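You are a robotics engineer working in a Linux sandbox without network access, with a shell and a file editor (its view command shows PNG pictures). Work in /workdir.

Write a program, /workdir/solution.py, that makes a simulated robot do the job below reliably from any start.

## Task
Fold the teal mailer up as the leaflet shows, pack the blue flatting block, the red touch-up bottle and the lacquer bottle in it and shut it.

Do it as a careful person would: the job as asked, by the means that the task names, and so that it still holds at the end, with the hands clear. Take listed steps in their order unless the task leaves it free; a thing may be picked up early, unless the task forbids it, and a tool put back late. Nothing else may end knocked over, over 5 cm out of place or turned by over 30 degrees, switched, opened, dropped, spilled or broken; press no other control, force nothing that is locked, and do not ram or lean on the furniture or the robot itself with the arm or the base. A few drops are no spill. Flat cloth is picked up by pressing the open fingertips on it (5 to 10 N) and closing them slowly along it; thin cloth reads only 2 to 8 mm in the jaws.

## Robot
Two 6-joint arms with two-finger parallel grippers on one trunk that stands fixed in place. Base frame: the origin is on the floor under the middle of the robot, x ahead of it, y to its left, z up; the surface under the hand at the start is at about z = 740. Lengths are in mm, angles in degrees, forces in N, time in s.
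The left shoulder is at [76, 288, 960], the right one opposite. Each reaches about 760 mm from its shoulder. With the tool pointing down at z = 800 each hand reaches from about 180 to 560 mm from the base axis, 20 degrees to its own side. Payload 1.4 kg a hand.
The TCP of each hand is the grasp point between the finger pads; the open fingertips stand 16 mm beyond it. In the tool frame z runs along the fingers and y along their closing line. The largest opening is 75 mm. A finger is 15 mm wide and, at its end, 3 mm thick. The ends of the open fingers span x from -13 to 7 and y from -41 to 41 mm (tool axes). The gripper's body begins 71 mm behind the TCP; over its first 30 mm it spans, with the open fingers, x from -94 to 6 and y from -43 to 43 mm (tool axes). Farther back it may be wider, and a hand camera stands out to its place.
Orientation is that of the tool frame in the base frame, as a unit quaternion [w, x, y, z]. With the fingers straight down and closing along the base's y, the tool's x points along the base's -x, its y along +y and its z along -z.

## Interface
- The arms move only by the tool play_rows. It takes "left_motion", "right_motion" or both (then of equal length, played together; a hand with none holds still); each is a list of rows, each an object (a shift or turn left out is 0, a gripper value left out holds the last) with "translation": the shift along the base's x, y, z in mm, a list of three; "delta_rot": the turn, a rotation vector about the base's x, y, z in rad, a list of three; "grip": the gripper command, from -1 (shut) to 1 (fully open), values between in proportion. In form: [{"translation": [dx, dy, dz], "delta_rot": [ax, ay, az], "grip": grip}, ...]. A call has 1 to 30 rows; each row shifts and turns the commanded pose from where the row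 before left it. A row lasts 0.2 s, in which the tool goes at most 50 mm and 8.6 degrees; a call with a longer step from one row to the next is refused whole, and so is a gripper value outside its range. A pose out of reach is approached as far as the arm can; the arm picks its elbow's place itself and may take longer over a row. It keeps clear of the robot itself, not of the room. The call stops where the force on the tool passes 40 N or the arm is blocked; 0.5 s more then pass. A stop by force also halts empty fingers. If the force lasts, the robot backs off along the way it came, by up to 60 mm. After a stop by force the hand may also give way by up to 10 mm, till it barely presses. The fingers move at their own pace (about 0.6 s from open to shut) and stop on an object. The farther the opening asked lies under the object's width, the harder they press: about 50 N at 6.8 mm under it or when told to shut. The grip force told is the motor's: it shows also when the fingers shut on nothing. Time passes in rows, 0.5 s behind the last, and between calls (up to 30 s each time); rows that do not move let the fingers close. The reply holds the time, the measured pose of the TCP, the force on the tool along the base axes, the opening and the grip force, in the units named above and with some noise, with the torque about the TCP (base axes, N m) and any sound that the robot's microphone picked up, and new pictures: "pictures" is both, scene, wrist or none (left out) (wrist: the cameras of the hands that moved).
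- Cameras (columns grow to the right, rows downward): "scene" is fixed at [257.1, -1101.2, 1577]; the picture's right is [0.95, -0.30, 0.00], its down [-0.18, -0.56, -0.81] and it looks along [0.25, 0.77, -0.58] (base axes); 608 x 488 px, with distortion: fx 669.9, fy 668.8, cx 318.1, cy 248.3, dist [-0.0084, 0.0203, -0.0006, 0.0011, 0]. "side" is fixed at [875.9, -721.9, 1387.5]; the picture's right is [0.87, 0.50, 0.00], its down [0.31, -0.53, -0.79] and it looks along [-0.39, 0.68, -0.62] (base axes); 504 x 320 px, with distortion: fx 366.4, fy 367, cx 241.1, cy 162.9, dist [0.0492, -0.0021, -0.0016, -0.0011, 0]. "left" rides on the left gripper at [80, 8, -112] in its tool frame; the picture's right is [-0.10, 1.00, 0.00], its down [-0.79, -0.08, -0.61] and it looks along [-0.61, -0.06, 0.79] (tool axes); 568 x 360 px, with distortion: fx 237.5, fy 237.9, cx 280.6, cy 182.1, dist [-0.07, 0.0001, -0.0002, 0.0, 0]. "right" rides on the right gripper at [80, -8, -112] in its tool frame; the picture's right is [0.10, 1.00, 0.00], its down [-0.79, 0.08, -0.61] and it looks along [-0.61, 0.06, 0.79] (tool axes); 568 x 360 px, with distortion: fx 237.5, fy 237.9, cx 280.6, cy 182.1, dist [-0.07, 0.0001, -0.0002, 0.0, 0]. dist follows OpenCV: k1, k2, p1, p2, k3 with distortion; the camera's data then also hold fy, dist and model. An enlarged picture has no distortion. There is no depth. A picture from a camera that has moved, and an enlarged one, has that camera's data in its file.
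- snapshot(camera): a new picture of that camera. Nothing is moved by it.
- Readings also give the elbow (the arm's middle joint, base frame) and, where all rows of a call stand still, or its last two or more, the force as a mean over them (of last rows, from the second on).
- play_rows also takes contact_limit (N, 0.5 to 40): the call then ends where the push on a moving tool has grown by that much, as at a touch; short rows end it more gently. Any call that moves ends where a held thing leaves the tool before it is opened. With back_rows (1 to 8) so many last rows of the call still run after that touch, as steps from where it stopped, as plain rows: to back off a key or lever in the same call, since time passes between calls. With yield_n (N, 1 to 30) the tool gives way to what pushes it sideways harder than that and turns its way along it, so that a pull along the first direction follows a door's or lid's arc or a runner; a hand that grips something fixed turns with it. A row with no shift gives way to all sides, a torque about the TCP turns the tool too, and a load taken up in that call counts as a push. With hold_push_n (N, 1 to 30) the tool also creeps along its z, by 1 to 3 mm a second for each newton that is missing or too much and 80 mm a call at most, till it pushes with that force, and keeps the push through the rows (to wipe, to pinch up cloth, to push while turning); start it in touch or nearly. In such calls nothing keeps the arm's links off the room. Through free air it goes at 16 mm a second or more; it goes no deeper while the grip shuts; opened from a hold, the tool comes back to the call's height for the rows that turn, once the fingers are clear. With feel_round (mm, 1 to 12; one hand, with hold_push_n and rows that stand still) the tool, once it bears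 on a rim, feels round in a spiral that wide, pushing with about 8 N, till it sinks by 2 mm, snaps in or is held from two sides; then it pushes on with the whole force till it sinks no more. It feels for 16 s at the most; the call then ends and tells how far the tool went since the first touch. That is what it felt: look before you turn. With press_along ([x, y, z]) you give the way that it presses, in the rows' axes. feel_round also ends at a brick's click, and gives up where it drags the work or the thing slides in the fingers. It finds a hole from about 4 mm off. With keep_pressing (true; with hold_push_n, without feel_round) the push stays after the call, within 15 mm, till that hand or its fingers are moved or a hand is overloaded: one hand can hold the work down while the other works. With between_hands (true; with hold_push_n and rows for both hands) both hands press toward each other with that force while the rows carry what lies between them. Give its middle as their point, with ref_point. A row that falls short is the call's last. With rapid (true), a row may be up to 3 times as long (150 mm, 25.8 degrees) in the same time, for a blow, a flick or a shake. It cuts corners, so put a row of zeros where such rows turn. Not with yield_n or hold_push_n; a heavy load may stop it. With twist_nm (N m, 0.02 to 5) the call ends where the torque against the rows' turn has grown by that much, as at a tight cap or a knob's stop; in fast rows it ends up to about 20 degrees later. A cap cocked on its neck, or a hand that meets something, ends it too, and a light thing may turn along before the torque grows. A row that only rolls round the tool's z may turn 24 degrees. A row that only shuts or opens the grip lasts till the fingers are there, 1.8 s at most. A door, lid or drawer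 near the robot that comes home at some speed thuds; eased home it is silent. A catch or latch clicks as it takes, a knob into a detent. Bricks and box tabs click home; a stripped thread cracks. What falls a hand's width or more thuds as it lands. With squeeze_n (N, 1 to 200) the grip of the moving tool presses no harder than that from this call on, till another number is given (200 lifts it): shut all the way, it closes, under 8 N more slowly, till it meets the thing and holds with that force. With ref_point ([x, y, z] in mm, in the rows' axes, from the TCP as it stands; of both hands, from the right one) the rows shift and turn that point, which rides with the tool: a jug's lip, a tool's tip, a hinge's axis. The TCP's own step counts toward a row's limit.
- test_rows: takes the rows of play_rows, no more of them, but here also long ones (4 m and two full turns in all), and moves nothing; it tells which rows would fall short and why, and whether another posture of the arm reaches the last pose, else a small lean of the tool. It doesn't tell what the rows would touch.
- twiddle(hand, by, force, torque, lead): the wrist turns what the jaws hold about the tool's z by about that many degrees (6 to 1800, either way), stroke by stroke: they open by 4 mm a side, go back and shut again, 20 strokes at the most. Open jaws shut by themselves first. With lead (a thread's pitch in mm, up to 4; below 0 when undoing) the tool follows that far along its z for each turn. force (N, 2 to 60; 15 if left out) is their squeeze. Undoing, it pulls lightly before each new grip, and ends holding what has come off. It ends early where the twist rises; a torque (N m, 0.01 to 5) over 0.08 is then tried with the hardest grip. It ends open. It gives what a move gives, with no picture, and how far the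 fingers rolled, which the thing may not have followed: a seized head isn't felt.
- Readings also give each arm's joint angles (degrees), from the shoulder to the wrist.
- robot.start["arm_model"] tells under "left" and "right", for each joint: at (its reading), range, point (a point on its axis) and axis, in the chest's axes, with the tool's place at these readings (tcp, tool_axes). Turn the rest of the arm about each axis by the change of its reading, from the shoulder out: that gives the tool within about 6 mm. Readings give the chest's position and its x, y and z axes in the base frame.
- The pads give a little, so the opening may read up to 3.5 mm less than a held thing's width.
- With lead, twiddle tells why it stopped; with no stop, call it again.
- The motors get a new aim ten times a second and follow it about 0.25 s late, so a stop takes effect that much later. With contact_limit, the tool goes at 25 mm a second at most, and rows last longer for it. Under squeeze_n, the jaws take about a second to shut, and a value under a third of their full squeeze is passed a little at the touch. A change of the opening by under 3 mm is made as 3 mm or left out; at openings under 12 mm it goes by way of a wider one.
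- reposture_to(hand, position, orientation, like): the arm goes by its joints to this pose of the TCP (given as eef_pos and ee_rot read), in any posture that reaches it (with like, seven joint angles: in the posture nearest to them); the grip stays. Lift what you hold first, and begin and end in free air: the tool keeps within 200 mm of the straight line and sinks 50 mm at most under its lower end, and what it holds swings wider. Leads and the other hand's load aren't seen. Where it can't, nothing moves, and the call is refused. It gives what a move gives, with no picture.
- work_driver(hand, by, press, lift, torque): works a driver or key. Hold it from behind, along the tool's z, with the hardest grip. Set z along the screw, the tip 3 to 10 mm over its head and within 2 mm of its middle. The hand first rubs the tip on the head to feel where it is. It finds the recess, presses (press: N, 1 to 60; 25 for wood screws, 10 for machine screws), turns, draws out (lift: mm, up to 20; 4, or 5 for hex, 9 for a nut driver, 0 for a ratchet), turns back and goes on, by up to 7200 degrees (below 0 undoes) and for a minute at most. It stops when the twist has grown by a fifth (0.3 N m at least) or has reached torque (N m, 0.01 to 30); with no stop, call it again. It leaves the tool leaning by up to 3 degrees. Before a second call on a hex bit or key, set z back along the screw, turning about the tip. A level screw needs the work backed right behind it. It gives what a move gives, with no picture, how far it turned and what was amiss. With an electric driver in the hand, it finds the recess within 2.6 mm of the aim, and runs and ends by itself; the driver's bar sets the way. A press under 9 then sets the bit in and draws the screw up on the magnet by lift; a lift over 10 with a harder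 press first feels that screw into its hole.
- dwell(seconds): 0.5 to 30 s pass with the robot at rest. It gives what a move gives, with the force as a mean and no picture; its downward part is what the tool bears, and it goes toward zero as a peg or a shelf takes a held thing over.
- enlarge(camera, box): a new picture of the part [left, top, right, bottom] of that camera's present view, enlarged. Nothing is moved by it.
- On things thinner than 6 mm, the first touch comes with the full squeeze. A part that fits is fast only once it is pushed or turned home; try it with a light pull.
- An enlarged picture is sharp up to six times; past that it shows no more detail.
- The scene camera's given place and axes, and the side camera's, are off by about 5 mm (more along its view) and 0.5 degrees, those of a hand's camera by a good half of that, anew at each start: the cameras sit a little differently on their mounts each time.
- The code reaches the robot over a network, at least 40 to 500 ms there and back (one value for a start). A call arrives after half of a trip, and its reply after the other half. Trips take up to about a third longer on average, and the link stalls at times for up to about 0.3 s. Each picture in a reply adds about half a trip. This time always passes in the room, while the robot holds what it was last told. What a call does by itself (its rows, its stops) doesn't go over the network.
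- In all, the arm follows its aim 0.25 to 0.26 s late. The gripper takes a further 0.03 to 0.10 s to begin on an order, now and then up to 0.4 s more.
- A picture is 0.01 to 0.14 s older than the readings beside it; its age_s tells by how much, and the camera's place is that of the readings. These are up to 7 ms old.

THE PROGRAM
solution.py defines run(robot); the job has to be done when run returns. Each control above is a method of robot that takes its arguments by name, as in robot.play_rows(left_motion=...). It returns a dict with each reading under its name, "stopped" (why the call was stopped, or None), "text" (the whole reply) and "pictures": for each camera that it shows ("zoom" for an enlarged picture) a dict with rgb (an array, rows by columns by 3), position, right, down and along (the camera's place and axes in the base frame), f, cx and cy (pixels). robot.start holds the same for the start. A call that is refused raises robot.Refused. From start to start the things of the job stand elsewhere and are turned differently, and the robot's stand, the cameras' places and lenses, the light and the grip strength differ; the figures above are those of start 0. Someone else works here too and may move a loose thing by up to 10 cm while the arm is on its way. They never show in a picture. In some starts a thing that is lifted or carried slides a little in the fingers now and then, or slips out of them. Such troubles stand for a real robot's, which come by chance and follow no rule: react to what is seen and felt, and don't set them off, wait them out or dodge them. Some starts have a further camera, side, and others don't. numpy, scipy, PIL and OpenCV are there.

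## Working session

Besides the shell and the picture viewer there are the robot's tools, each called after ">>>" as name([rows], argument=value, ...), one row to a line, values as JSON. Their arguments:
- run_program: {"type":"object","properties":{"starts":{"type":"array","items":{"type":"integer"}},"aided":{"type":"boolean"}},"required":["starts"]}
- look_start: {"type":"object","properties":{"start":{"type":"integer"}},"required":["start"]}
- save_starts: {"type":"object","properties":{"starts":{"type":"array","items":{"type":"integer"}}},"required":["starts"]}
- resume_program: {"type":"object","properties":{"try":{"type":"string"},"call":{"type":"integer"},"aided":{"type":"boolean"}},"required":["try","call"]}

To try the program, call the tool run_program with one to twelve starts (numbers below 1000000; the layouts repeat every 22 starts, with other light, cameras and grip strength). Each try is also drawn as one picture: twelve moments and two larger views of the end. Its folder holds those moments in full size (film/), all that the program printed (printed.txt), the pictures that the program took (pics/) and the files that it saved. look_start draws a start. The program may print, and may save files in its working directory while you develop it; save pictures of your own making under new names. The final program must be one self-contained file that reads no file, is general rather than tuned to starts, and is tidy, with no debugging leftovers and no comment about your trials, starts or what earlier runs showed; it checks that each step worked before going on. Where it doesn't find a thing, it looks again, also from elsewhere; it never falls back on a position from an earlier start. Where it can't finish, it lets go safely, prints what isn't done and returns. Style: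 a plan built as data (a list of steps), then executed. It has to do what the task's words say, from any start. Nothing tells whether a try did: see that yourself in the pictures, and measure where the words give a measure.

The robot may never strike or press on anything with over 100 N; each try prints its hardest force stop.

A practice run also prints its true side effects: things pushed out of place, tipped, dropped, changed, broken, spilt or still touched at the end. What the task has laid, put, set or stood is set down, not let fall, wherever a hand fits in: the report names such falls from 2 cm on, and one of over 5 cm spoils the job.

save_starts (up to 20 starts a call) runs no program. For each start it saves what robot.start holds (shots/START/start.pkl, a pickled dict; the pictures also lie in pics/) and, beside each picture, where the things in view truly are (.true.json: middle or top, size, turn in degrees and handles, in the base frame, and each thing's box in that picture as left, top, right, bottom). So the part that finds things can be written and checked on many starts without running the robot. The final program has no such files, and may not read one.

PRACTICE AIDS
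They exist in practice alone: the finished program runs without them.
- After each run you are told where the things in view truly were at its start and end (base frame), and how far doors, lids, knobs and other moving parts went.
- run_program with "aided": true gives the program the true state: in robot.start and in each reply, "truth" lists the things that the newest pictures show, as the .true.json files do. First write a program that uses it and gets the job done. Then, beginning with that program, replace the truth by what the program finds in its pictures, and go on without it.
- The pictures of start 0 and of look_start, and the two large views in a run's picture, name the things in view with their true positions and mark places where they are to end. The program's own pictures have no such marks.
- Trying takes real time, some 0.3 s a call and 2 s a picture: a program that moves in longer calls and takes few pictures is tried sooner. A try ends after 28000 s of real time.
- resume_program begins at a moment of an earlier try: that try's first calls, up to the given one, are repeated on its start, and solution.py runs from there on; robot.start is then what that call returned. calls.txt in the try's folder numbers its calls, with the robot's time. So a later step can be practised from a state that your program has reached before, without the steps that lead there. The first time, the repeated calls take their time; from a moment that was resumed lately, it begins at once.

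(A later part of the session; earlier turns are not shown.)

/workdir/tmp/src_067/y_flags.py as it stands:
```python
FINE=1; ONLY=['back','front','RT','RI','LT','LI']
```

```bash
cd /workdir && ls && wc -l src/* && cat mk.sh && cat st && cat lg
```

```text
box.py
devlib.py
dry.py
e.py
ed.py
kin.py
lg
m.jpg
mk.sh
mont.py
off.py
pics
runs
shots
solution.py
src
st
start0
t1.py
tmp
vis.py
  174 src/a_geo.py
  114 src/b_arm.py
  267 src/c_see.py
  209 src/d_fit.py
  128 src/e_rig.py
  266 src/f_steps.py
  236 src/g_walls.py
   85 src/h_sides.py
  123 src/i_lid.py
  223 src/j_things.py
   62 src/k_plan.py
    1 src/y_flags.py
   97 src/z_dev.py
 1985 total
#!/bin/bash
# mk.sh [last] [run step]
cd /workdir; { cat src/[a-z]_*.py; echo "LAST=${1:-None}"; if [ -n "$2" ]; then echo "RESUME=('$2',$3)"; else echo "RESUME=None"; fi; } > solution.py
python -m pyflakes solution.py 2>/dev/null | head; python -c "import ast;ast.parse(open('solution.py').read())"
[ -n "$2" ] && grep "== \(step\|end\) $3 " runs/$2*/log.txt; true
#!/bin/bash
# st n: one line per run
date +%T; for d in $(ls -d /workdir/runs/*|tail -${1:-4}); do echo "$(basename $d): $(grep '== \(step\|end\)' $d/log.txt | tail -1) | $(grep FAILED $d/log.txt | cut -c1-400)"; done
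#!/bin/bash
# lg [n]: log of the last n runs
for d in $(ls -d /workdir/runs/*|tail -${1:-1}); do echo "--- $(basename $d)"; cut -c1-${W:-250} $d/log.txt | sed -E "s/ (LFE|LBE|LO|LT|LI|RFE|RBE|RO|RT|RI)=(8[89]|9[0-3])\b//g" | tail -${T:-70}; done
```

```bash
cd /workdir && cat src/a_geo.py src/b_arm.py src/k_plan.py src/y_flags.py src/z_dev.py
```

```text
import cv2
import numpy as np
from scipy.spatial.transform import Rotation

TABLE = 740.0
CARD = 3.0
UP = np.array([0.0, 0.0, 1.0])
TIP = np.array([0.0, 0.0, 16.0])
CORNER = np.array([5.0, 0.0, 16.0])
HANDS = ("left", "right")
OTHER = {"left": "right", "right": "left"}
OUTWARD = {"left": 1, "right": -1}


class Trouble(Exception):
    """A step did not come out as it should."""


# ---------------------------------------------------------------- geometry

def vec(*values):
    return np.array(values, float)


def unit(v):
    return np.asarray(v, float) / np.linalg.norm(v)


def limited(v, most):
    return v * most / max(most, np.linalg.norm(v))


def sin(degrees):
    return np.sin(np.radians(degrees))


def cos(degrees):
    return np.cos(np.radians(degrees))


def wrap(degrees):
    return (degrees + 180) % 360 - 180


def heading(degrees):
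    return vec(cos(degrees), sin(degrees), 0)


def bearing(v):
    return np.degrees(np.arctan2(v[1], v[0]))


def rot(rotvec):
    return cv2.Rodrigues(np.asarray(rotvec, float))[0]


def turn(axis, degrees):
    return rot(np.asarray(axis, float) * np.radians(degrees))


def rotvec(R):
    return Rotation.from_matrix(R).as_rotvec()


def inside(polygon, points):
    a, b = polygon, np.roll(polygon, -1, 0)
    x, y = points[:, :1], points[:, 1:2]
    cut = (b[:, 0] - a[:, 0]) * (y - a[:, 1]) / (b[:, 1] - a[:, 1] + 1e-12) + a[:, 0]
    return (((a[:, 1] > y) != (b[:, 1] > y)) & (x < cut)).sum(1) % 2 == 1


# ---------------------------------------------------------------- the mailer
# Its frame lies under the middle of the floor panel: u to the right, v toward the lid, w up.

def make_panels():
    """name: (parent, point on the crease, axis that folds it inward, outline on the flat blank)"""
    def arc(u, v, radius, first, last, n):
        return [(u + radius * cos(t), v + radius * sin(t)) for t in np.linspace(first, last, n)]

    def strip(u0, u1, half0, half1):
        return [(u0, -half0), (u1, -half1), (u1, half1), (u0, half0)]

    def band(half, v0, v1):
        return [(-half, v0), (half, v0), (half, v1), (-half, v1)]

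    panels = {
        "floor": (None, (0, 0), (1, 0), band(85.7, -49, 49)),
        "front": ("floor", (0, -49), (-1, 0),
                  [(-82.4, -49), (-82.4, -114)] + arc(0, -114, 11, 180, 0, 7) + [(82.4, -114), (82.4, -49)]),
        "back": ("floor", (0, 49), (1, 0), band(82.4, 49, 114)),
        "lid": ("back", (0, 114), (1, 0), band(74.4, 114, 208.6)),
        "tuck": ("lid", (0, 208.6), (1, 0),
                 [(-69.4, 208.6), (69.4, 208.6)] + arc(45.4, 243, 24, 0, 90, 5) + arc(-45.4, 243, 24, 90, 180, 5)),
    }
    ear = [(82.4, 52), (123, 52), (126.5, 55.5), (126.5, 97), (102, 111), (82.4, 112)]
    wing = [(74.4, 117), (84, 118), (94, 122), (104, 129), (116, 140), (129.5, 156), (129.5, 182), (74.4, 202)]
    for sign, side in ((-1, "left "), (1, "right ")):
        for name, parent, outline in (
                ("front ear", "front", [(u, -v) for u, v in ear[::-1]]),
                ("back ear", "back", ear),
                ("wing", "lid", wing),
                ("outer", "floor", strip(85.7, 150.8, 50, 50)),
                ("top", side + "outer", strip(150.8, 157.5, 46, 46)),
                ("inner", side + "top", strip(157.5, 219.5, 46, 43.5))):
            panels[side + name] = (parent, (sign * outline[0][0], 0), (0, -sign),
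                                   [(sign * u, v) for u, v in outline[::sign]])
    return {name: (parent, vec(*point, CARD / 2), vec(*axis, 0), np.array(outline, float))
            for name, (parent, point, axis, outline) in panels.items()}


def make_rim(spacing=4.0):
    """Points along all outlines: their panel, place, outward direction and whether they lie on a crease."""
    rows = []
    for index, name in enumerate(NAMES):
        outline = PANELS[name][3]
        for a, b in zip(outline, np.roll(outline, -1, 0)):
            n = max(1, round(np.linalg.norm(b - a) / spacing))
            out = unit([b[1] - a[1], a[0] - b[0]])
            points = a + np.outer((np.arange(n) + 0.5) / n, b - a)
            crease = np.any([inside(PANELS[m][3], points + 0.4 * out) for m in NAMES if m != name], 0)
            rows += [(index, *point, *out, flag) for point, flag in zip(points, crease)]
    rows = np.array(rows)
    return rows[:, 0].astype(int), rows[:, 1:3], rows[:, 3:5], rows[:, 5] > 0


def hangs_on(name, crease):
    return name is not None and (name == crease or hangs_on(PANELS[name][0], crease))


PANELS = make_panels()
NAMES = list(PANELS)
CREASES = NAMES[1:]
RIM_PANEL, RIM_POINT, RIM_OUT, RIM_CREASE = make_rim()
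HANGS_ON = np.array([[hangs_on(name, crease) for crease in CREASES] for name in NAMES])


class Mailer:
    """Its state: place (3), tilt about x and y, yaw, then the angle of every crease (mm, degrees)."""
    KEYS = ["x", "y", "z", "tilt x", "tilt y", "yaw"] + CREASES

    def __init__(self, state):
        self.state = np.array(state, float)
        self.p = self.state[:3]
        self.R = rot(np.radians([state[3], state[4], 0])) @ turn(UP, state[5])
        self.u, self.v = self.R[:, 0], self.R[:, 1]

    @classmethod
    def lying(cls, x, y, yaw):
        return cls([x, y, TABLE, 0, 0, yaw] + [0] * len(CREASES))

    def __getitem__(self, key):
        return self.state[self.KEYS.index(key)]

    def at(self, u, v, w=0.0):
        return self.p + self.R @ vec(u, v, w)

    def local(self, points):
        return (points - self.p) @ self.R

    def frames(self):
        frames = {"floor": (self.R, self.p)}
        for name, angle in zip(CREASES, self.state[6:]):
            parent, point, axis, _ = PANELS[name]
            R, p = frames[parent]
            fold = turn(axis, angle)
            frames[name] = (R @ fold, p + R @ (point - fold @ point))
        return frames

    def on(self, panel, u, v, w=CARD / 2):
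        """Where a point of the flat blank is now."""
        R, p = self.frames()[panel]
        return p + R @ vec(u, v, w)


# ---------------------------------------------------------------- the arms

class Arm:
    """One arm's kinematics, and the errors between its readings and where the hand truly is.

    error: joint offsets (6, degrees), sag under its weight (6, degrees), camera mount (3 mm, 3 degrees).
    """
    JOINTS = [0, 1, 3, 4, 5, 6]
    ERROR_SPREAD = vec(1.2, 1.8, 2.2, 3, 3, 3, 0, .3, .5, .7, .3, 0, 2.2, 2.2, 2.2, .3, .3, .3)
    PLAY_SPREAD = vec(.1, .1, .12, .25, .25, .25)
    STIFFNESS = vec(80, 80, 80, 10, 10, 10)

    def __init__(self, name, start):
        model, chest = start["arm_model"][name], np.array(start["chest position"], float)
        self.name = name
        self.q0 = np.array(model["at"], float)[self.JOINTS]
        self.limits = np.array(model["range"], float)[self.JOINTS]
        self.points = np.array(model["point"], float)[self.JOINTS] + chest
        self.axes = np.array([unit(model["axis"][j]) for j in self.JOINTS])
        self.tcp = np.array(model["tcp"], float) + chest
        self.R0 = Rotation.from_matrix(np.array(model["tool_axes"]).T).as_matrix()
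        self.base = vec(*self.points[0][:2], TABLE)
        self.error = np.zeros(18)
        self.read(start)
        self.resync()
        self.unsure = False

    def read(self, reply):
        self.q = np.array(reply[self.name + "_joint angles"], float)[self.JOINTS]
        self.read_p = np.array(reply[self.name + "_eef_pos"], float)
        self.read_R = Rotation.from_quat(np.roll(reply[self.name + "_ee_rot"], -1)).as_matrix()
        self.gap = reply[self.name + "_finger_gap"]
        self.force = np.array(reply[self.name + "_force"], float)

    def resync(self):
        """After a stop the robot's command is where the hand has got to."""
        self.command, self.aim, self.aim_q = (self.read_p, self.read_R), self.pose(), self.q
        self.push, self.unsure = np.zeros(3), True

    def forward(self, q):
        R, t, points, axes = np.eye(3), np.zeros(3), [], []
        for point, axis, angle in zip(self.points, self.axes, q - self.q0):
            points.append(R @ point + t)
            axes.append(R @ axis)
            joint = turn(axis, angle)
            R, t = R @ joint, t + R @ (point - joint @ point)
        return R @ self.tcp + t, R @ self.R0, np.array(points), np.array(axes)

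    def inverse(self, p, R, q=None):
        """Joint angles for a pose, and how far they keep from their limits (below zero: out of reach)."""
        q = vec(bearing(p - self.base), 40, 90, 35, 90, 0) if q is None else q
        for _ in range(30):
            p_now, R_now, points, axes = self.forward(q)
            miss = np.r_[p - p_now, 200 * rotvec(R @ R_now.T)]
            if np.linalg.norm(miss) < 0.2:
                q = wrap(q)
                return q, np.minimum(q - self.limits[:, 0], self.limits[:, 1] - q).min()
            J = np.vstack([np.cross(axes, p_now - points).T, 200 * axes.T])
            step = np.degrees(J.T @ np.linalg.solve(J @ J.T + 9 * np.eye(6), miss))
            q = q + step * min(1, 25 / np.abs(step).max())
        return np.clip(wrap(q), *self.limits.T), -90.0

    def offsets(self, q, error):
        p, _, points, axes = self.forward(q)
        return error[:6] + error[6:12] * (np.cross(p - points, -UP) * axes).sum(1) / 400

    def drift(self, q, error, play=0):
        """The rigid motion (R, t) from the hand as read at these joint angles to the true hand."""
        p0, R0 = self.forward(q)[:2]
        p1, R1 = self.forward(q + self.offsets(q, error) + play)[:2]
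        return R1 @ R0.T, p1 - R1 @ R0.T @ p0

    def pose(self):
        R, t = self.drift(self.q, self.error)
        return R @ self.read_p + t, R @ self.read_R

    def tip(self, offset=TIP):
        p, R = self.pose()
        return p + R @ offset

    def command_for(self, p, R, push=np.zeros(3)):
        """The pose to ask for so that the hand truly goes to (p, R) while its fingertips push with a force."""
        q, margin = self.inverse(p, R, self.aim_q)
        if margin > -20:
            self.aim_q = q - self.offsets(q, self.error)
        drift, t = self.drift(self.aim_q, self.error)
        p0, R0, points, axes = self.forward(self.aim_q)
        give = np.cross(axes, p0 + R0 @ TIP - points) @ push / 1000 / self.STIFFNESS
        p1, R1 = self.forward(self.aim_q + np.degrees(give))[:2]
        return drift.T @ (p - t) + p1 - p0, R1 @ R0.T @ drift.T @ R


def tool(along, closing, camera):
    """The hand's orientation: fingers along one direction, closing along another, its camera toward a third."""
    z = unit(along)
    x = unit(np.cross(closing, z))
    x = x if x @ camera > 0 else -x
    return np.column_stack([x, np.cross(z, x), z])


def leaning(toward, tilt):
    """A direction that leans from straight down toward a level one."""
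    return unit([toward[0], toward[1], 0]) * sin(tilt) - UP * cos(tilt)


def raised(pose, height):
    return pose[0] + height * UP, pose[1]


def tip_at(point, R, offset=TIP):
    """The pose that puts a point of the hand (the fingertips, unless told otherwise) at a place."""
    return point - R @ offset, R




# ---------------------------------------------------------------- the plan

def make_plan():
    """Stages as (what it achieves, steps). A stage whose steps run into trouble is begun again."""
    plan = [
        ("find the blank and the things to pack", [(find_blank,), (calibrate,), (find_bench_edge,), (find_things,)]),
        ("turn the blank to face the robot", [(clear_bench,), (turn_blank,), (calibrate,), (find_bench_edge,), (clear_bench,)]),
        ("crease the front and back walls", [(turn_blank,), (overhang_front,), (lift_blank,), (take_front,), (fold_back,),
                                             (check, "back", 30, 100), (check, "front", 30, 100)]),
        ("fold the front wall up", [(fold_front,), (check, "front", 76, 100)]),
        ("fold the back wall up", [(press_back,), (check, "back", 72, 100)])]
    plan += [(f"fold the {hand} {wall} ear in",
              [(hold_front, OTHER[hand]), (fold_ear, hand, wall), (check, f"{hand} {wall} ear", 72, 120)])
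             for hand in HANDS for wall in ("front", "back")]
    for hand in HANDS[::-1]:
        plan += [(f"fold the {hand} side wall up and lock it", [(hold_front, OTHER[hand]), (right_back, hand), (close_side, hand)]),
                 (f"press the {hand} side wall home", [(let_go,), (seat_side, hand)])]
    plan += [(f"pack the {thing.name}", [(pack, thing.colour)]) for thing in make_things()]
    plan += [(f"fold the {hand} wing in", [(hold_front, OTHER[hand]), (fold_wing, hand), (check, f"{hand} wing", 72, 110)])
             for hand in HANDS]
    plan += [("fold the tuck flap in", [(let_go,), (fold_tuck,), (check, "tuck", 30, 70)]),
             ("shut the lid", [(back_up,), (shut_lid,), (check, "lid", 80, 100)])]
    return plan


def back_off(rig):
    """Let go of whatever is held and draw both hands clear."""
    rig.holder = None
    for hand, arm in rig.arms.items():
        rig.bear(hand, NO_PUSH, 3)
        rig.grip(hand, min(75, arm.gap + 20), squeeze_n=200)
        if arm.tip()[2] < TABLE + 200:
            draw_back(rig, hand, 70)
            rig.shift(hand, vec(0, 80 * OUTWARD[hand], 30))
        rest(rig, hand)


def achieve(rig, goal, steps, attempts=3):
    for attempt in range(attempts):
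        try:
            if attempt and rig.edge:
                moved(rig, 12)
                survey(rig, tries=60)
            for step, *arguments in steps:
                step(rig, *arguments)
            return True
        except (Trouble, rig.robot.Refused) as trouble:
            print(f"Could not {goal}: {trouble}")
            back_off(rig)
    return False


def run(robot):
    rig, plan = Rig(robot), make_plan()
    for index, (goal, steps) in enumerate(plan):
        if not achieve(rig, goal, steps):
            print("Not done: " + "; ".join(goal for goal, _ in plan[index:]))
            return
    rest(rig)
    print("The mailer is folded, packed and shut.")
FINE=0; ONLY=[]; ATTEMPTS=3
# ---------------------------------------------------------------- DEV ONLY
import os, pickle, traceback
np.set_printoptions(precision=1, suppress=True, linewidth=220, legacy='1.25')
_log = open('log.txt', 'w'); TRUTH = {}
def _fmt(x):
    if isinstance(x, (float, np.floating)): return '%.2f' % x if abs(x) < 2 else '%.1f' % x
    if isinstance(x, (list, tuple)): return '[' + ' '.join(_fmt(y) for y in x) + ']'
    if isinstance(x, dict): return '{' + ' '.join(f'{k}:{_fmt(v)}' for k, v in x.items()) + '}'
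    return ' '.join(str(x).split())
def note(*a): print(*[_fmt(x) for x in a], file=_log, flush=True)
def _short(n):
    n = n[12:].replace(' wall top', ' top').replace(' wall', '').replace('lid wing', 'wing').replace(' flap', ''); return n
class Spy:
    def __init__(s, robot, n=0): s.r = robot; s.n = n; s.start = robot.start; s.Refused = robot.Refused; s.fresh = {}; s.note(robot.start)
    def note(s, r):
        for l in r.get('text', '').split('\n'):
            if l and not l.startswith(('time', 'left_', 'right_', 'chest', 'left joints allow', 'right joints allow', 'taken', 'mean')) and 'times; it has' not in l and 'stops so far' not in l: note('  #', s.n, l[:260])
        for t in r.get('truth') or []:
            if isinstance(t, dict) and ('bottle' in t['name'] or 'block' in t['name']) and t['name'] in TRUTH and np.linalg.norm(np.subtract(t['centre'], TRUTH[t['name']]['centre'])) > 4: note('  ! moved', s.n, t['name'][:7], TRUTH[t['name']]['centre'], t['centre'], t['tilt'])
            if isinstance(t, dict): TRUTH[t['name']] = s.fresh[t['name']] = t
    def __getattr__(s, name):
        def call(**k):
            s.n += 1
            try: r = getattr(s.r, name)(**k)
            except s.Refused as e: note('  # REFUSED', s.n, str(e)[:260]); raise
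            s.note(r); s.last = r; return r
        return call
def truth_of(n):
    t = TRUTH.get(n); return 'T%s y%s t%s' % ([round(x) for x in t['centre']], t['yaw'], t['tilt']) if t else ''
def keep(rig, v):
    _save(rig, v, False); pickle.dump(dict(image=v.image.astype(np.uint8), p=v.p, R=v.R, f=v.f, c=v.centre, dist=v.dist, truth=dict(rig.robot.fresh)), open('i%03d.pkl' % rig.robot.n, 'wb'))
def _abbr(n): return ''.join(w[0] for w in n.split()).upper() if ' ' in n else n
def truth_line(rig):
    f = rig.robot.fresh; m = f.get('teal mailer')
    return ('%s y%s t%s ' % (m['centre'], m['yaw'], m['tilt']) if m else '') + ' '.join('%s=%.*f' % (_abbr(_short(n)), FINE, t['now']) for n, t in sorted(f.items()) if 'now' in t and abs(t['now']) > 1.5 and (not ONLY or _abbr(_short(n)) in ONLY))
def _save(rig, v, overlay):
    k = 1.0 if v.size[0] > 560 else 1.2
    im = cv2.resize(v.image[..., ::-1].clip(0, 255).astype(np.uint8), None, fx=k, fy=k)
    if overlay:
        e = expected_edges(rig.mailer.frames(), v); d, ok = find_edges(v, e, 3)
        for p, o in zip(e['pixel'], ok): cv2.circle(im, (round(k * p[0]), round(k * p[1])), 1, (0, 255, 255) if o else (0, 0, 255), -1)
    cv2.imwrite('v%03d_%s.jpg' % (rig.robot.n, v.name), im)
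def _keep(rig, views, before=None):
    arms = rig.arms
    pickle.dump(dict(views=views, x=before or (rig.known.x, rig.known.cov), truth=dict(rig.robot.fresh), arms=arms), open('k%03d.pkl' % rig.robot.n, 'wb'))
def peek(rig, *cams, half=230.):
    rig.robot.fresh = {}
    for c in cams: _save(rig, rig.picture(c, rig.mailer.at(0, 20, 50), half), False)
    note('   peek', rig.robot.n, truth_line(rig))
_look = Rig.look
_vinit = View.__init__
def _dev_vinit(s, name, picture, arm=None): _vinit(s, name, picture, arm); s.raw = picture if arm or picture['f'] > 700 else None
View.__init__ = _dev_vinit
def _dev_look(rig, *cams, **k):
    before = (rig.known.x.copy(), rig.known.cov.copy())
    rig.robot.fresh = {}; views = _look(rig, *cams, **k); m = rig.mailer
    if getattr(rig, 'loud', 0) and abs(m['back']) > 20: pickle.dump(dict(pics=[v.raw for v in views], q=[getattr(v, 'q', None) for v in views], tool=[getattr(v, 'tool_R', None) for v in views], names=cams, x=before, truth=dict(rig.robot.fresh), k=k), open('k%03d.pkl' % rig.robot.n, 'wb'))
    if getattr(rig, 'loud', 0) and not rig.known.cov[0, 0]:
        for v in views: _save(rig, v, True)
        note('   look', rig.robot.n, rig.shares, m.state[:6], ' '.join('%s=%.0f' % (_abbr(n), m[n]) for n in CREASES if abs(m[n]) > 1.5), '| true', truth_line(rig))
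    return views
Rig.look = _dev_look
def _dump(rig, name):
    r, rig.robot = rig.robot, None
    import copyreg, io
    class P(pickle.Pickler):
        def reducer_override(s, o):
            if type(o) in (Rig, Arm, Estimate, View, Mailer, Thing): return (object.__new__, (object,)) if 0 else (dict, (), None, None, iter([('__cls__', type(o).__name__)] + list(vars(o).items())))
            return NotImplemented
    P(open(name, 'wb')).dump((rig, r.n, TRUTH)); rig.robot = r
def _revive(o, seen):
    if id(o) in seen: return seen[id(o)]
    if isinstance(o, dict):
        if '__cls__' in o:
            x = seen[id(o)] = object.__new__(globals()[o['__cls__']]); vars(x).update({k: _revive(v, seen) for k, v in o.items() if k != '__cls__'}); return x
        x = seen[id(o)] = {}; x.update({k: _revive(v, seen) for k, v in o.items()}); return x
    if isinstance(o, list): return [_revive(v, seen) for v in o]
    return o
def run(robot):
    first = 0
    if RESUME:
        first = RESUME[1]; d, n, t = pickle.load(open('../%s/ck%d.pkl' % (RESUME[0] if '_' in RESUME[0] else RESUME[0] + '_' + os.getcwd().split('_')[-1], first), 'rb')); rig = _revive(d, {}); TRUTH.update(t); rig.robot = Spy(robot, n); vars(rig).setdefault('clicks', 0); [vars(a).setdefault('push', np.zeros(3)) for a in rig.arms.values()]
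    else: rig = Rig(Spy(robot))
    plan = make_plan(); rig.loud = 1
    def logged(step):
        def call(rig, *a):
            if step is not check: note('--', step.__name__, a, rig.robot.n)
            try: step(rig, *a)
            except Exception as e: note('FAILED', rig.robot.n, [f.name for f in traceback.extract_tb(e.__traceback__)][1:], repr(e), '' if isinstance(e, Trouble) else traceback.format_exc()[-400:]); raise
        return call
    try:
        for i, (goal, steps) in list(enumerate(plan))[first:LAST]:
            note('== step', i, goal, 'call', rig.robot.n); _dump(rig, 'ck%d.pkl' % i)
            if not achieve(rig, goal, [(logged(f), *a) for f, *a in steps], ATTEMPTS): return
        if LAST is None: rest(rig)
        note('== end', i + 1, 'call', rig.robot.n); _dump(rig, 'ck%d.pkl' % (i + 1))
    except Exception as e: note('CRASH', traceback.format_exc()[-500:])
```

```bash
cd /workdir && cat src/c_see.py src/d_fit.py
```

```text
# ---------------------------------------------------------------- pictures

def ramp(values, zero, one):
    return np.clip((values - zero) / (one - zero), 0, 1)


def bench_grid(xs, ys, height=0.0):
    return np.dstack([*np.meshgrid(xs, ys), np.full((len(ys), len(xs)), TABLE + height)])


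class View:
    """A picture with its camera. p and R are the camera's place and axes as best known."""

    def __init__(self, name, picture, arm=None):
        self.name, self.arm = name, arm
        self.image = cv2.GaussianBlur(np.asarray(picture["rgb"], np.float32), (0, 0), 0.7)
        self.given_p = self.p = np.array(picture["position"], float)
        axes = np.column_stack([picture["right"], picture["down"], picture["along"]])
        self.given_R = self.R = Rotation.from_matrix(axes).as_matrix()
        self.f = vec(picture["f"], picture.get("fy", picture["f"]))
        self.centre = vec(picture["cx"], picture["cy"])
        self.dist = np.zeros(5) if picture.get("dist") is None else np.array(picture["dist"], float)
        self.size = vec(*self.image.shape[1::-1])
        if arm:
            self.q, self.tool_R, self.gap = arm.q, arm.read_R, arm.gap
        r, g, b = np.moveaxis(self.image, 2, 0)
        self.green = np.ascontiguousarray(g)
        self.teal = (np.minimum(g, b) - r - np.maximum(0, b - 1.15 * g)) / (r + g + b + 60)
        self.colours = self.sort_colours()
        self.label = (self.teal > 0.06).astype(np.float32) - self.colours["bench"]
        self.coarse = None

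    def sort_colours(self):
        """For each colour a layer from 0 to 1. The bench's own colour tells the picture's brightness and cast."""
        pixels = self.project(bench_grid(np.arange(330, 700, 8), np.arange(-400, 400, 8)))
        seen = self.sample(self.image, pixels)[self.shows(pixels)]
        seen = seen[seen[:, 0] >= 0.95 * seen[:, 1:].max(1)]
        warmth = seen[:, 0] - seen[:, 2]
        bench = np.median(seen[warmth >= np.percentile(warmth, 40)], 0) if len(seen) > 20 else vec(150, 130, 105)
        r, g, b = np.moveaxis(np.log((self.image + 8) / (bench + 8)).astype(np.float32), 2, 0)
        plain = ramp(self.teal, 0.07, 0.04)
        return {"bench": ramp(r - b, -0.22, -0.12) * ramp(r - g, 0.35, 0.2) * ramp(g, -1.1, -0.8) * plain,
                "blue": ramp(b - g, 0.25, 0.5) * ramp(b - r, 0.55, 0.85) * plain,
                "red": ramp(r - g, 0.2, 0.6),
                "cream": ramp(g - r, 0.0, 0.07) * ramp(g, -0.25, 0.15) * plain,
                "black": self.specks(ramp(r, -0.05, -0.4) * ramp(b - r, 0.05, 0.22) * ramp(b - g, 0.55, 0.4) * plain)}

    def specks(self, layer, largest=60):
        """A layer without its lines and without the patches that are larger than so many mm on the bench."""
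        solid = cv2.morphologyEx((layer > 0.3).astype(np.uint8), cv2.MORPH_OPEN, np.ones((3, 3)))
        _, patches, boxes, middles = cv2.connectedComponentsWithStats(solid)
        depth = (TABLE + 25 - self.p[2]) / np.minimum(self.rays(middles)[:, 2], -0.05)
        small = boxes[:, 2:4].max(1) * depth / self.f[0] < largest
        return layer * cv2.dilate((small[patches] & (patches > 0)).astype(np.uint8), np.ones((3, 3)))

    def project(self, points):
        d = (np.asarray(points, float) - self.p) @ self.R
        x, y = np.moveaxis(d[..., :2] / np.maximum(d[..., 2:], 1e-3), -1, 0)
        k, r2 = self.dist, np.minimum(x * x + y * y, 3.3)
        radial = 1 + k[0] * r2 + k[1] * r2 ** 2 + k[4] * r2 ** 3
        bent = np.stack([x * radial + 2 * k[2] * x * y + k[3] * (r2 + 2 * x * x),
                         y * radial + k[2] * (r2 + 2 * y * y) + 2 * k[3] * x * y], -1)
        return np.where(((d[..., 2] > 15) & (r2 < 3.2))[..., None], self.centre + self.f * bent, -1e4)

    def rays(self, pixels):
        K = np.array([[self.f[0], 0, self.centre[0]], [0, self.f[1], self.centre[1]], [0, 0, 1]])
        flat = cv2.undistortPoints(np.asarray(pixels, float).reshape(-1, 1, 2), K, self.dist)[:, 0]
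        return np.c_[flat, np.ones(len(flat))] @ self.R.T

    def shows(self, pixels, border=4):
        return np.all((pixels > border) & (pixels < self.size - 1 - border), -1)

    @staticmethod
    def sample(layer, pixels):
        return cv2.remap(layer, np.asarray(pixels, np.float32), None, cv2.INTER_LINEAR)

    def at(self, layer, points):
        """A layer's values where these points are seen; zero outside the picture."""
        return self.sample(layer, self.project(points))

    def overlap(self, frames, shrink=4):
        """How much of a mailer with these panel frames would fall on teal, less what would fall on the bench."""
        size = (self.size / shrink).astype(int)
        if self.coarse is None:
            grid = np.stack(np.meshgrid(np.arange(size[0]), np.arange(size[1])), -1) * shrink
            straight = np.dstack([(grid - self.centre) / self.f, np.ones(size[::-1])])
            self.coarse = self.sample(cv2.blur(self.label, (shrink, shrink)),
                                      self.project(self.p + 100 * straight @ self.R.T))
        mask = np.zeros(size[::-1], np.uint8)
        for name, (R, p) in frames.items():
            d = (PANELS[name][3] @ R[:, :2].T + p + R[:, 2] * CARD / 2 - self.p) @ self.R
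            if d[:, 2].max() > 20:
                pixels = (self.centre + self.f * d[:, :2] / np.maximum(d[:, 2:], 10)) / shrink
                cv2.fillPoly(mask, [np.round(pixels * 8).astype(np.int32)], 1, cv2.LINE_8, 3)
        return float((self.coarse * mask).sum())


def crossings(frames, eye, points):
    """For each ray from the eye and each panel: how far along it meets the panel (1: at its point)."""
    found = np.full((len(points), len(NAMES)), np.inf)
    for index, name in enumerate(NAMES):
        R, p = frames[name]
        origin, rays = (eye - p) @ R, (points - eye) @ R
        for face in (0, CARD):
            t = (face - origin[2]) / (rays[:, 2] + 1e-9)
            met = (t > 0) & inside(PANELS[name][3], origin[:2] + t[:, None] * rays[:, :2])
            found[met, index] = np.minimum(found[met, index], t[met])
    return found


def expected_edges(frames, view):
    """The points where the picture should show the end of a teal face, against the room or against a cut edge."""
    R = np.array([frames[name][0] for name in NAMES])[RIM_PANEL]
    normal, out = R[:, :, 2], np.einsum("nij,nj->ni", R[:, :, :2], RIM_OUT)
    P = np.einsum("nij,nj->ni", R[:, :, :2], RIM_POINT) + np.array([frames[name][1] for name in NAMES])[RIM_PANEL]
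    facing = ((view.p - P) * normal).sum(1) / np.linalg.norm(view.p - P, axis=1)
    P = P + normal * (facing[:, None] > 0) * CARD
    k = np.flatnonzero(view.shows(view.project(P)) & (np.abs(facing) > 0.15))
    P, out, along, panel = P[k], out[k], np.cross(normal[k], out[k]), RIM_PANEL[k]
    distance = np.linalg.norm(P - view.p, axis=1)
    ray = (P - view.p) / distance[:, None]
    across = np.cross(ray, along)
    across *= (np.sign((across * out).sum(1)) / np.linalg.norm(across, axis=1))[:, None]
    before = crossings(frames, view.p, P - out)
    before[np.arange(len(k)), panel] = np.inf
    cut = np.where(RIM_CREASE[k], 0, CARD * np.maximum(0, -(out * ray).sum(1)))
    beyond = crossings(frames, view.p, P + across * (cut + 1.2)[:, None]).min(1, initial=np.inf)
    free = np.isinf(beyond)
    use = (before.min(1, initial=np.inf) > 1 - 2 / distance) & (free | (cut * view.f[0] / distance > 1.2) & (beyond > 1))
    pixels = view.project(P)
    n = (view.project(P + along) - pixels)[:, ::-1] * [1, -1]
    n *= (np.sign(((view.project(P + across) - pixels) * n).sum(1)) / (np.linalg.norm(n, axis=1) + 1e-9))[:, None]
    return {"P": P[use], "pixel": pixels[use], "normal": n[use], "panel": panel[use], "free": free[use]}


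def find_edges(view, edges, reach):
    """How far from each expected point, along its normal, the picture has such an edge, and whether it has one."""
    if not len(edges["P"]):
        return np.zeros(0), np.zeros(0, bool)
    reach = np.broadcast_to(reach, len(edges["P"]))[:, None]
    s = np.arange(-np.ceil(reach.max()) - 2, np.ceil(reach.max()) + 2.1, 0.5)
    n = edges["normal"][:, None]
    line = edges["pixel"][:, None] + n * s[:, None]
    beside = [line + n[..., ::-1] * [shift, -shift] for shift in (-2, 0, 2)]
    teal = np.array([view.sample(view.teal, points) for points in beside])
    green = np.array([view.sample(view.green, points) for points in beside])
    fades = (teal[..., :-6] - teal[..., 6:]).min(0)
    darkens = 0.25 * ((green[..., :-6] - green[..., 6:]) / (green[..., :-6] + 20)).min(0)
    valid = (teal[1, :, :-6] > 0.08) & view.shows(line[:, 3:-3], 3)
    score, s = np.where(edges["free"][:, None], fades, np.maximum(fades, darkens)) * valid, s[3:-3]
    peak = (score >= np.roll(score, 1, 1)) & (score > np.roll(score, -1, 1)) & (score > 0.05) & (np.abs(s) <= reach)
    peak &= np.roll(valid, 1, 1) & np.roll(valid, -1, 1)
    j = np.argmax(peak * (np.minimum(score, 0.15) + 0.05) / (1 + (s / (0.6 * reach)) ** 2), 1).clip(1, len(s) - 2)
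    a, b, c = (score[np.arange(len(j)), j + k] for k in (-1, 0, 1))
    return s[j] + 0.25 * np.clip((a - c) / np.minimum(a - 2 * b + c, -1e-6), -1, 1), peak[np.arange(len(j)), j]


def find_fingertip(view, near):
    """The pixel of the dark fingertip that points up the picture near a pixel, or None."""
    x, y = np.round(near).astype(int)
    patch = cv2.resize(view.image[y - 14:y + 16, x - 14:x + 15].max(2), None, fx=4, fy=4, interpolation=cv2.INTER_CUBIC)
    dark, light = np.percentile(patch[-24:], 12), np.median(patch[:12])
    if light < 1.6 * dark or patch[:12].min() < 0.7 * light:
        return None
    parts = cv2.connectedComponents((patch < (dark + light) / 2).astype(np.uint8))[1]
    rows, columns = np.nonzero(parts == np.bincount(parts[-4], minlength=2)[1:].argmax() + 1)
    if not len(rows) or rows.min() < 12:
        return None
    return vec(x - 14 + (columns[rows < rows.min() + 6].mean() - 1.5) / 4, y - 14 + (rows.min() - 2) / 4)




def match_blank(views, cell=5):
    """The flat blank that covers the most teal and the least bench, and the share of it that was seen as teal."""
    xs, ys = np.arange(-60, 1000, cell), np.arange(-700, 700, cell)
    label = np.clip(sum(view.at(view.label, bench_grid(xs, ys)) for view in views), -1, 1)
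    half, best = 280 // cell, (-np.inf,)
    for yaw in range(0, 360, 4):
        mask = np.zeros((2 * half + 1,) * 2, np.float32)
        for *_, outline in PANELS.values():
            cv2.fillPoly(mask, [np.round(outline @ turn(UP, yaw)[:2, :2].T / cell + half).astype(np.int32)], 1)
        _, share, _, (i, j) = cv2.minMaxLoc(cv2.matchTemplate(label, mask / mask.sum(), cv2.TM_CCORR))
        best = max(best, (share, xs[i + half], ys[j + half], yaw))
    return Mailer.lying(*best[1:]), best[0]


class Thing:
    """A thing to pack: points of its surface by colour, the ways it can lie, and where it was last seen."""

    def __init__(self, name, hand, colour, size):
        self.name, self.hand, self.colour, self.size = name, hand, colour, vec(*size)
        self.round = size[0] == size[1]
        self.p, self.R = None, np.eye(3)
        if self.round:
            self.parts = {colour: self.rings((15, 2, 0.5), (12.5, 5, 1.5)),
                          "black": self.rings((8, 11, 0), (8, 19, 1), (7, 20, 9), (3, 20, 9))}
            self.stances = [(np.eye(3), [0]), (turn(vec(0, 1, 0), 90), range(0, 360, 15))]
        else:
            signs = np.array([(x, y, z) for x in np.linspace(-1, 1, 5) for y in (-1, 0, 1) for z in (-1, 1)])
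            self.parts = {colour: (signs * (self.size / 2 - 1), None)}
            self.stances = [(np.eye(3), range(0, 180, 10)), (turn(vec(1, 0, 0), 90), range(0, 180, 10))]

    @staticmethod
    def rings(*rings):
        """Points and normals on rings of (radius, height, how much they face up)."""
        ways = [heading(angle) for angle in range(0, 360, 30)]
        return (np.array([radius * way + z * UP for radius, z, _ in rings for way in ways]),
                np.array([unit(way + up * UP) for _, _, up in rings for way in ways]))

    def height(self, R=None):
        R = self.R if R is None else R
        return self.size[np.abs(R[2]).argmax()]

    def width(self, way):
        """Across a level direction."""
        return self.size[0 if self.round else np.abs(heading(way + 90) @ self.R).argmax()]

    def foot(self):
        return vec(*self.p[:2], TABLE)

    def likeness(self, view, places, R):
        """How well the picture shows it at each of these places, from 0 to 1."""
        total = np.ones(len(places))
        for colour, (points, normals) in self.parts.items():
            facing = np.ones(len(points)) if normals is None else np.clip(normals @ R.T @ unit(view.p - places[0]), 0, 0.4)
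            total *= view.at(view.colours[colour], places[:, None] + points @ R.T) @ facing / (facing.sum() + 1e-3)
        round_about = places[:, None] + [self.size.max() * heading(angle) for angle in range(0, 360, 30)]
        ground = view.at(view.colours["bench"], round_about) + (view.at(view.teal, round_about) > 0.06)
        if not self.round:
            ray = unit(places[0] - view.p)
            ways = np.array([turn(ray, angle) @ unit(np.cross(ray, view.R[:, 0])) for angle in range(0, 360, 20)])
            outline = ways * (np.abs(ways @ R) @ self.size / 2 + 2 + 1.5 * np.linalg.norm(places[0] - view.p) / view.f[0])[:, None]
            total *= 1 - view.at(view.colours[self.colour], places[:, None] + outline).mean(1)
        if self.colour == "cream":
            total *= ramp(view.at(view.colours["red"], places[:, None] + self.parts["cream"][0] @ R.T).mean(1), 0.15, 0.03)
        return total ** (1 / len(self.parts)) * ramp(ground.mean(1), 0.3, 0.7)

    def match(self, view, near=None, within=130, cell=4):
        """Its likeness, middle and axes where the picture shows it best."""
        xs, ys = np.arange(200, 800, cell), np.arange(-600, 600, cell)
        grid = bench_grid(xs, ys, 22)
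        hint = np.prod([cv2.blur(view.at(view.colours[colour], grid), (9, 9)) for colour in self.parts], 0)
        hint *= cv2.blur(np.abs(view.at(view.label, grid)), (25, 25)) ** 2
        if near is not None:
            hint *= np.linalg.norm((grid - near)[..., :2], axis=2) < within
        best = (0.0, None, None)
        for _ in range(5):
            seed = grid.reshape(-1, 3)[hint.argmax()]
            hint *= np.linalg.norm(grid - seed, axis=2) > 30
            for k, (stance, yaws) in enumerate(self.stances):
                middle = vec(*seed[:2], TABLE + self.height(stance) / 2)
                for span, steps in ((21, 15), (4, 9)):
                    offsets = np.linspace(-span, span, steps)
                    places = middle + (bench_grid(offsets, offsets) - TABLE * UP).reshape(-1, 3)
                    scores = np.array([self.likeness(view, places, turn(UP, yaw) @ stance) for yaw in yaws])
                    weights = np.exp(60 * (scores - scores.max()))
                    middle, yaw = weights.sum(0) @ places / weights.sum(), yaws[weights.sum(1).argmax()]
                    yaws = yaw + np.linspace(-8, 8, 9) if len(yaws) > 1 else yaws
                best = max(best, (scores.max() * (0.75 if k else 1), middle, turn(UP, yaw) @ stance), key=lambda found: found[0])
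        return best


def make_things():
    return [Thing("blue flatting block", "right", "blue", (60, 38, 20)),
            Thing("red touch-up bottle", "left", "red", (32, 32, 40)),
            Thing("lacquer bottle", "left", "cream", (32, 32, 40))]
class Estimate:
    """What is known about the arms' errors, the fixed cameras and the mailer, refined with every picture."""
    PART = {"left": slice(0, 18), "right": slice(18, 36), "scene": slice(36, 42), "side": slice(42, 48),
            "left play": slice(48, 54), "right play": slice(54, 60), "mailer": slice(60, 60 + len(Mailer.KEYS))}
    EDGE_NOISE = 2.0

    def __init__(self, arms):
        self.arms = arms
        self.x = np.zeros(self.PART["mailer"].stop)
        fixed = vec(6, 6, 6, 0.5, 0.5, 0.5)
        self.cov = np.diag(np.r_[Arm.ERROR_SPREAD, Arm.ERROR_SPREAD, fixed, fixed, np.zeros(len(self.x) - 48)] ** 2)
        self.doubt = self.cov[:48, :48].copy()
        self.random = np.random.default_rng(0)

    @property
    def mailer(self):
        return Mailer(self.x[self.PART["mailer"]])

    def index(self, key):
        return self.PART["mailer"].start + Mailer.KEYS.index(key)

    def spread(self, key):
        return np.sqrt(self.cov[self.index(key), self.index(key)])

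    def forget(self, indices, spread):
        self.cov[indices, :] = self.cov[:, indices] = 0
        self.cov[indices, indices] = np.square(spread)

    def expect(self, key, value=None, spread=0.0):
        """Take a new guess for one of the mailer's values."""
        if value is not None:
            self.x[self.index(key)] = value
        self.forget([self.index(key)], spread)

    def suppose(self, guesses):
        """guesses {key: (value, spread)}"""
        for key, (value, spread) in guesses.items():
            self.expect(key, value, spread)

    def loosen(self, keys, spread):
        for key in keys:
            self.cov[self.index(key), self.index(key)] += spread ** 2

    def trust_cameras(self):
        """Hold the arms' and cameras' errors fixed, so that a poor fit cannot spoil them."""
        self.doubt = self.cov[:48, :48].copy()
        self.forget(np.arange(48), 0)

    def doubt_cameras(self):
        self.cov[:48, :48] = self.doubt

    def place(self, view, x=None):
        x = self.x if x is None else x
        error = x[self.PART[view.name]]
        if view.arm:
            R, t = view.arm.drift(view.q, error, x[self.PART[view.name + " play"]])
            view.p = R @ (view.given_p + view.tool_R @ error[12:15]) + t
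            view.R = R @ rot(view.tool_R @ np.radians(error[15:])) @ view.given_R
        else:
            view.p, view.R = view.given_p + error[:3], rot(np.radians(error[3:])) @ view.given_R
        return view

    def camera_motion(self, view):
        """How the camera shifts and turns with each value."""
        motion = np.zeros((6, len(self.x)))
        self.place(view)
        p, R = view.p, view.R
        for part in [view.name] + [view.name + " play"] * bool(view.arm):
            for i in range(self.PART[part].start, self.PART[part].stop):
                if self.cov[i, i] > 0:
                    self.place(view, self.x + 0.1 * np.eye(len(self.x))[i])
                    motion[:, i] = np.r_[view.p - p, rotvec(view.R @ R.T)] / 0.1
        self.place(view)
        return motion

    def slopes(self, view, motion, mailer, frames, P, normal, panel):
        """How each edge point moves along its normal in the picture with each value."""
        pixel = view.project(P)
        G = np.stack([((view.project(P + 0.1 * axis) - pixel) * normal).sum(1) / 0.1 for axis in np.eye(3)], 1)
        J = -np.hstack([G, np.cross(P - view.p, G)]) @ motion
        columns = [G, np.radians(np.cross(P - mailer.p, G))]
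        for k, name in enumerate(CREASES):
            (R, p), (_, point, axis, _) = frames[name], PANELS[name]
            columns.append((np.radians((np.cross(R @ axis, P - p - R @ point) * G).sum(1)) * HANGS_ON[panel, k])[:, None])
        J[:, self.PART["mailer"]] = np.hstack(columns)
        return J

    def root(self):
        values, vectors = np.linalg.eigh(self.cov)
        return vectors[:, values > 1e-9] * np.sqrt(values[values > 1e-9])

    def search(self, views, motions, root, tries):
        """A rough fit by the areas of teal, for when the guess may be far off."""
        places = [(view.p, view.R) for view in views]

        def score(z):
            change = root @ z
            frames, total = Mailer((self.x + change)[self.PART["mailer"]]).frames(), 0.0
            for view, motion, (p, R) in zip(views, motions, places):
                twist = motion @ change
                view.p, view.R = p + twist[:3], rot(twist[3:]) @ R
                total += view.overlap(frames)
            return total - 0.5 * z @ z

        best = np.zeros(root.shape[1])
        for width in (1.2, 0.8, 0.5, 0.35, 0.25, 0.15, 0.1):
            guesses = np.vstack([best, best + width * self.random.standard_normal((tries, len(best)))])
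            top = guesses[np.argsort([-score(z) for z in guesses])[:5]]
            best = max([top[0], top.mean(0)], key=score)
        return best

    def fit(self, views, tries=0):
        """Bring the estimate into line with these pictures. Gives the share of expected edges found in each."""
        for hand in HANDS:
            self.x[self.PART[hand + " play"]] = 0
            self.forget(np.arange(len(self.x))[self.PART[hand + " play"]], Arm.PLAY_SPREAD)
        motions = [self.camera_motion(view) for view in views]
        root, x0 = self.root(), self.x.copy()
        z = self.search(views, motions, root, tries) if tries else np.zeros(root.shape[1])
        for width in np.array([1, 0.7, 0.45, 0.3, 0.2, 0.1, 0.05, 0]) * (1.0 if tries else 2.5):
            self.x = x0 + root @ z
            mailer = self.mailer
            frames, rows, misses, reaches, shares = mailer.frames(), [], [], [], []
            for view, motion in zip(views, motions):
                edges = expected_edges(frames, self.place(view))
                J = self.slopes(view, motion, mailer, frames, edges["P"], edges["normal"], edges["panel"]) @ root
                reach = np.clip(width * np.linalg.norm(J, axis=1), 0, 32) + 3
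                miss, found = find_edges(view, edges, reach)
                rows.append(J[found]), misses.append(miss[found]), reaches.append(reach[found])
                shares.append(found.sum() / (len(found) + 1))
            J, miss, reach = np.vstack(rows), np.concatenate(misses), np.concatenate(reaches)
            step = np.zeros(len(z))
            for soft in (1, 0.5, 0.35, 0.35):
                weight = 1 / (1 + ((miss - J @ step) / (soft * reach)) ** 2) ** 2 / (self.EDGE_NOISE * reach / 3) ** 2
                information = np.eye(len(z)) + J.T @ (J * weight[:, None])
                step = np.linalg.solve(information, J.T @ (weight * miss) - z)
            z = z + step
        self.x, self.cov = x0 + root @ z, root @ np.linalg.solve(information, root.T)
        self.share_errors()
        for view in views:
            self.place(view)
        return shares

    def agreement(self, views, changes):
        """How well the pictures would show the mailer with some of its values changed."""
        state = self.mailer.state
        for key, value in changes.items():
            state[Mailer.KEYS.index(key)] = value
        frames, total = Mailer(state).frames(), 0.0
        for view in views:
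            miss, found = find_edges(view, expected_edges(frames, view), 4)
            total += (found * (2.2 - (miss / 3) ** 2) - 0.7).sum() + 0.3 * view.overlap(frames)
        return total

    def fit_any(self, views, tries):
        """Fit, and also try other guesses: the mailer may have been moved, and a crease in doubt may be at any angle."""
        doubtful = [crease for crease in CREASES if self.spread(crease) >= 6]
        guess = self.x.copy(), self.cov.copy()
        shares = self.fit(views, tries)

        def try_also(changes, tries):
            nonlocal guess, shares
            score, x, cov = self.agreement(views, {}), self.x, self.cov
            self.x, self.cov = guess[0].copy(), guess[1].copy()
            self.suppose(changes)
            new_guess = self.x.copy(), self.cov.copy()
            new_shares = self.fit(views, tries)
            if self.agreement(views, {}) > score + 10:
                guess, shares = new_guess, new_shares
            else:
                self.x, self.cov = x, cov
                self.share_errors()
                for view in views:
                    self.place(view)

        if max(shares) < 0.42:
            try_also({"x": (None, 50), "y": (None, 50), "yaw": (None, 25)}, 150)
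        for crease in doubtful:
            angle = max(range(-4, 116, 4), key=lambda angle: self.agreement(views, {crease: angle}))
            if abs(angle - self.mailer[crease]) > 5:
                try_also({crease: (angle, 5)}, tries)
        return shares

    def fit_fingertips(self, view):
        """The fingertips in a hand's own picture tell how its camera sits on the mount."""
        points = view.arm.read_p + np.array([[5.7, s * (view.gap / 2 + 2), 16] for s in (-1, 1)]) @ view.tool_R.T
        mount = np.arange(12, 18) + self.PART[view.name].start

        def pixels(error):
            view.p = view.given_p + view.tool_R @ error[:3]
            view.R = rot(view.tool_R @ np.radians(error[3:])) @ view.given_R
            return view.project(points)

        expected = pixels(self.x[mount])
        seen = [find_fingertip(view, pixel) for pixel in expected]
        if all(pixel is not None for pixel in seen):
            J = np.zeros((4, len(self.x)))
            J[:, mount] = np.column_stack([(pixels(self.x[mount] + 0.1 * e) - expected).ravel() / 0.1 for e in np.eye(6)])
            miss, noise = (seen - expected).ravel(), J @ self.cov @ J.T + 1.5 ** 2 * np.eye(4)
            if miss @ np.linalg.solve(noise, miss) < 20:
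                gain = self.cov @ J.T @ np.linalg.inv(noise)
                self.x, self.cov = self.x + gain @ miss, self.cov - gain @ J @ self.cov
        self.share_errors()

    def share_errors(self):
        for hand in HANDS:
            self.arms[hand].error = self.x[self.PART[hand]].copy()
```

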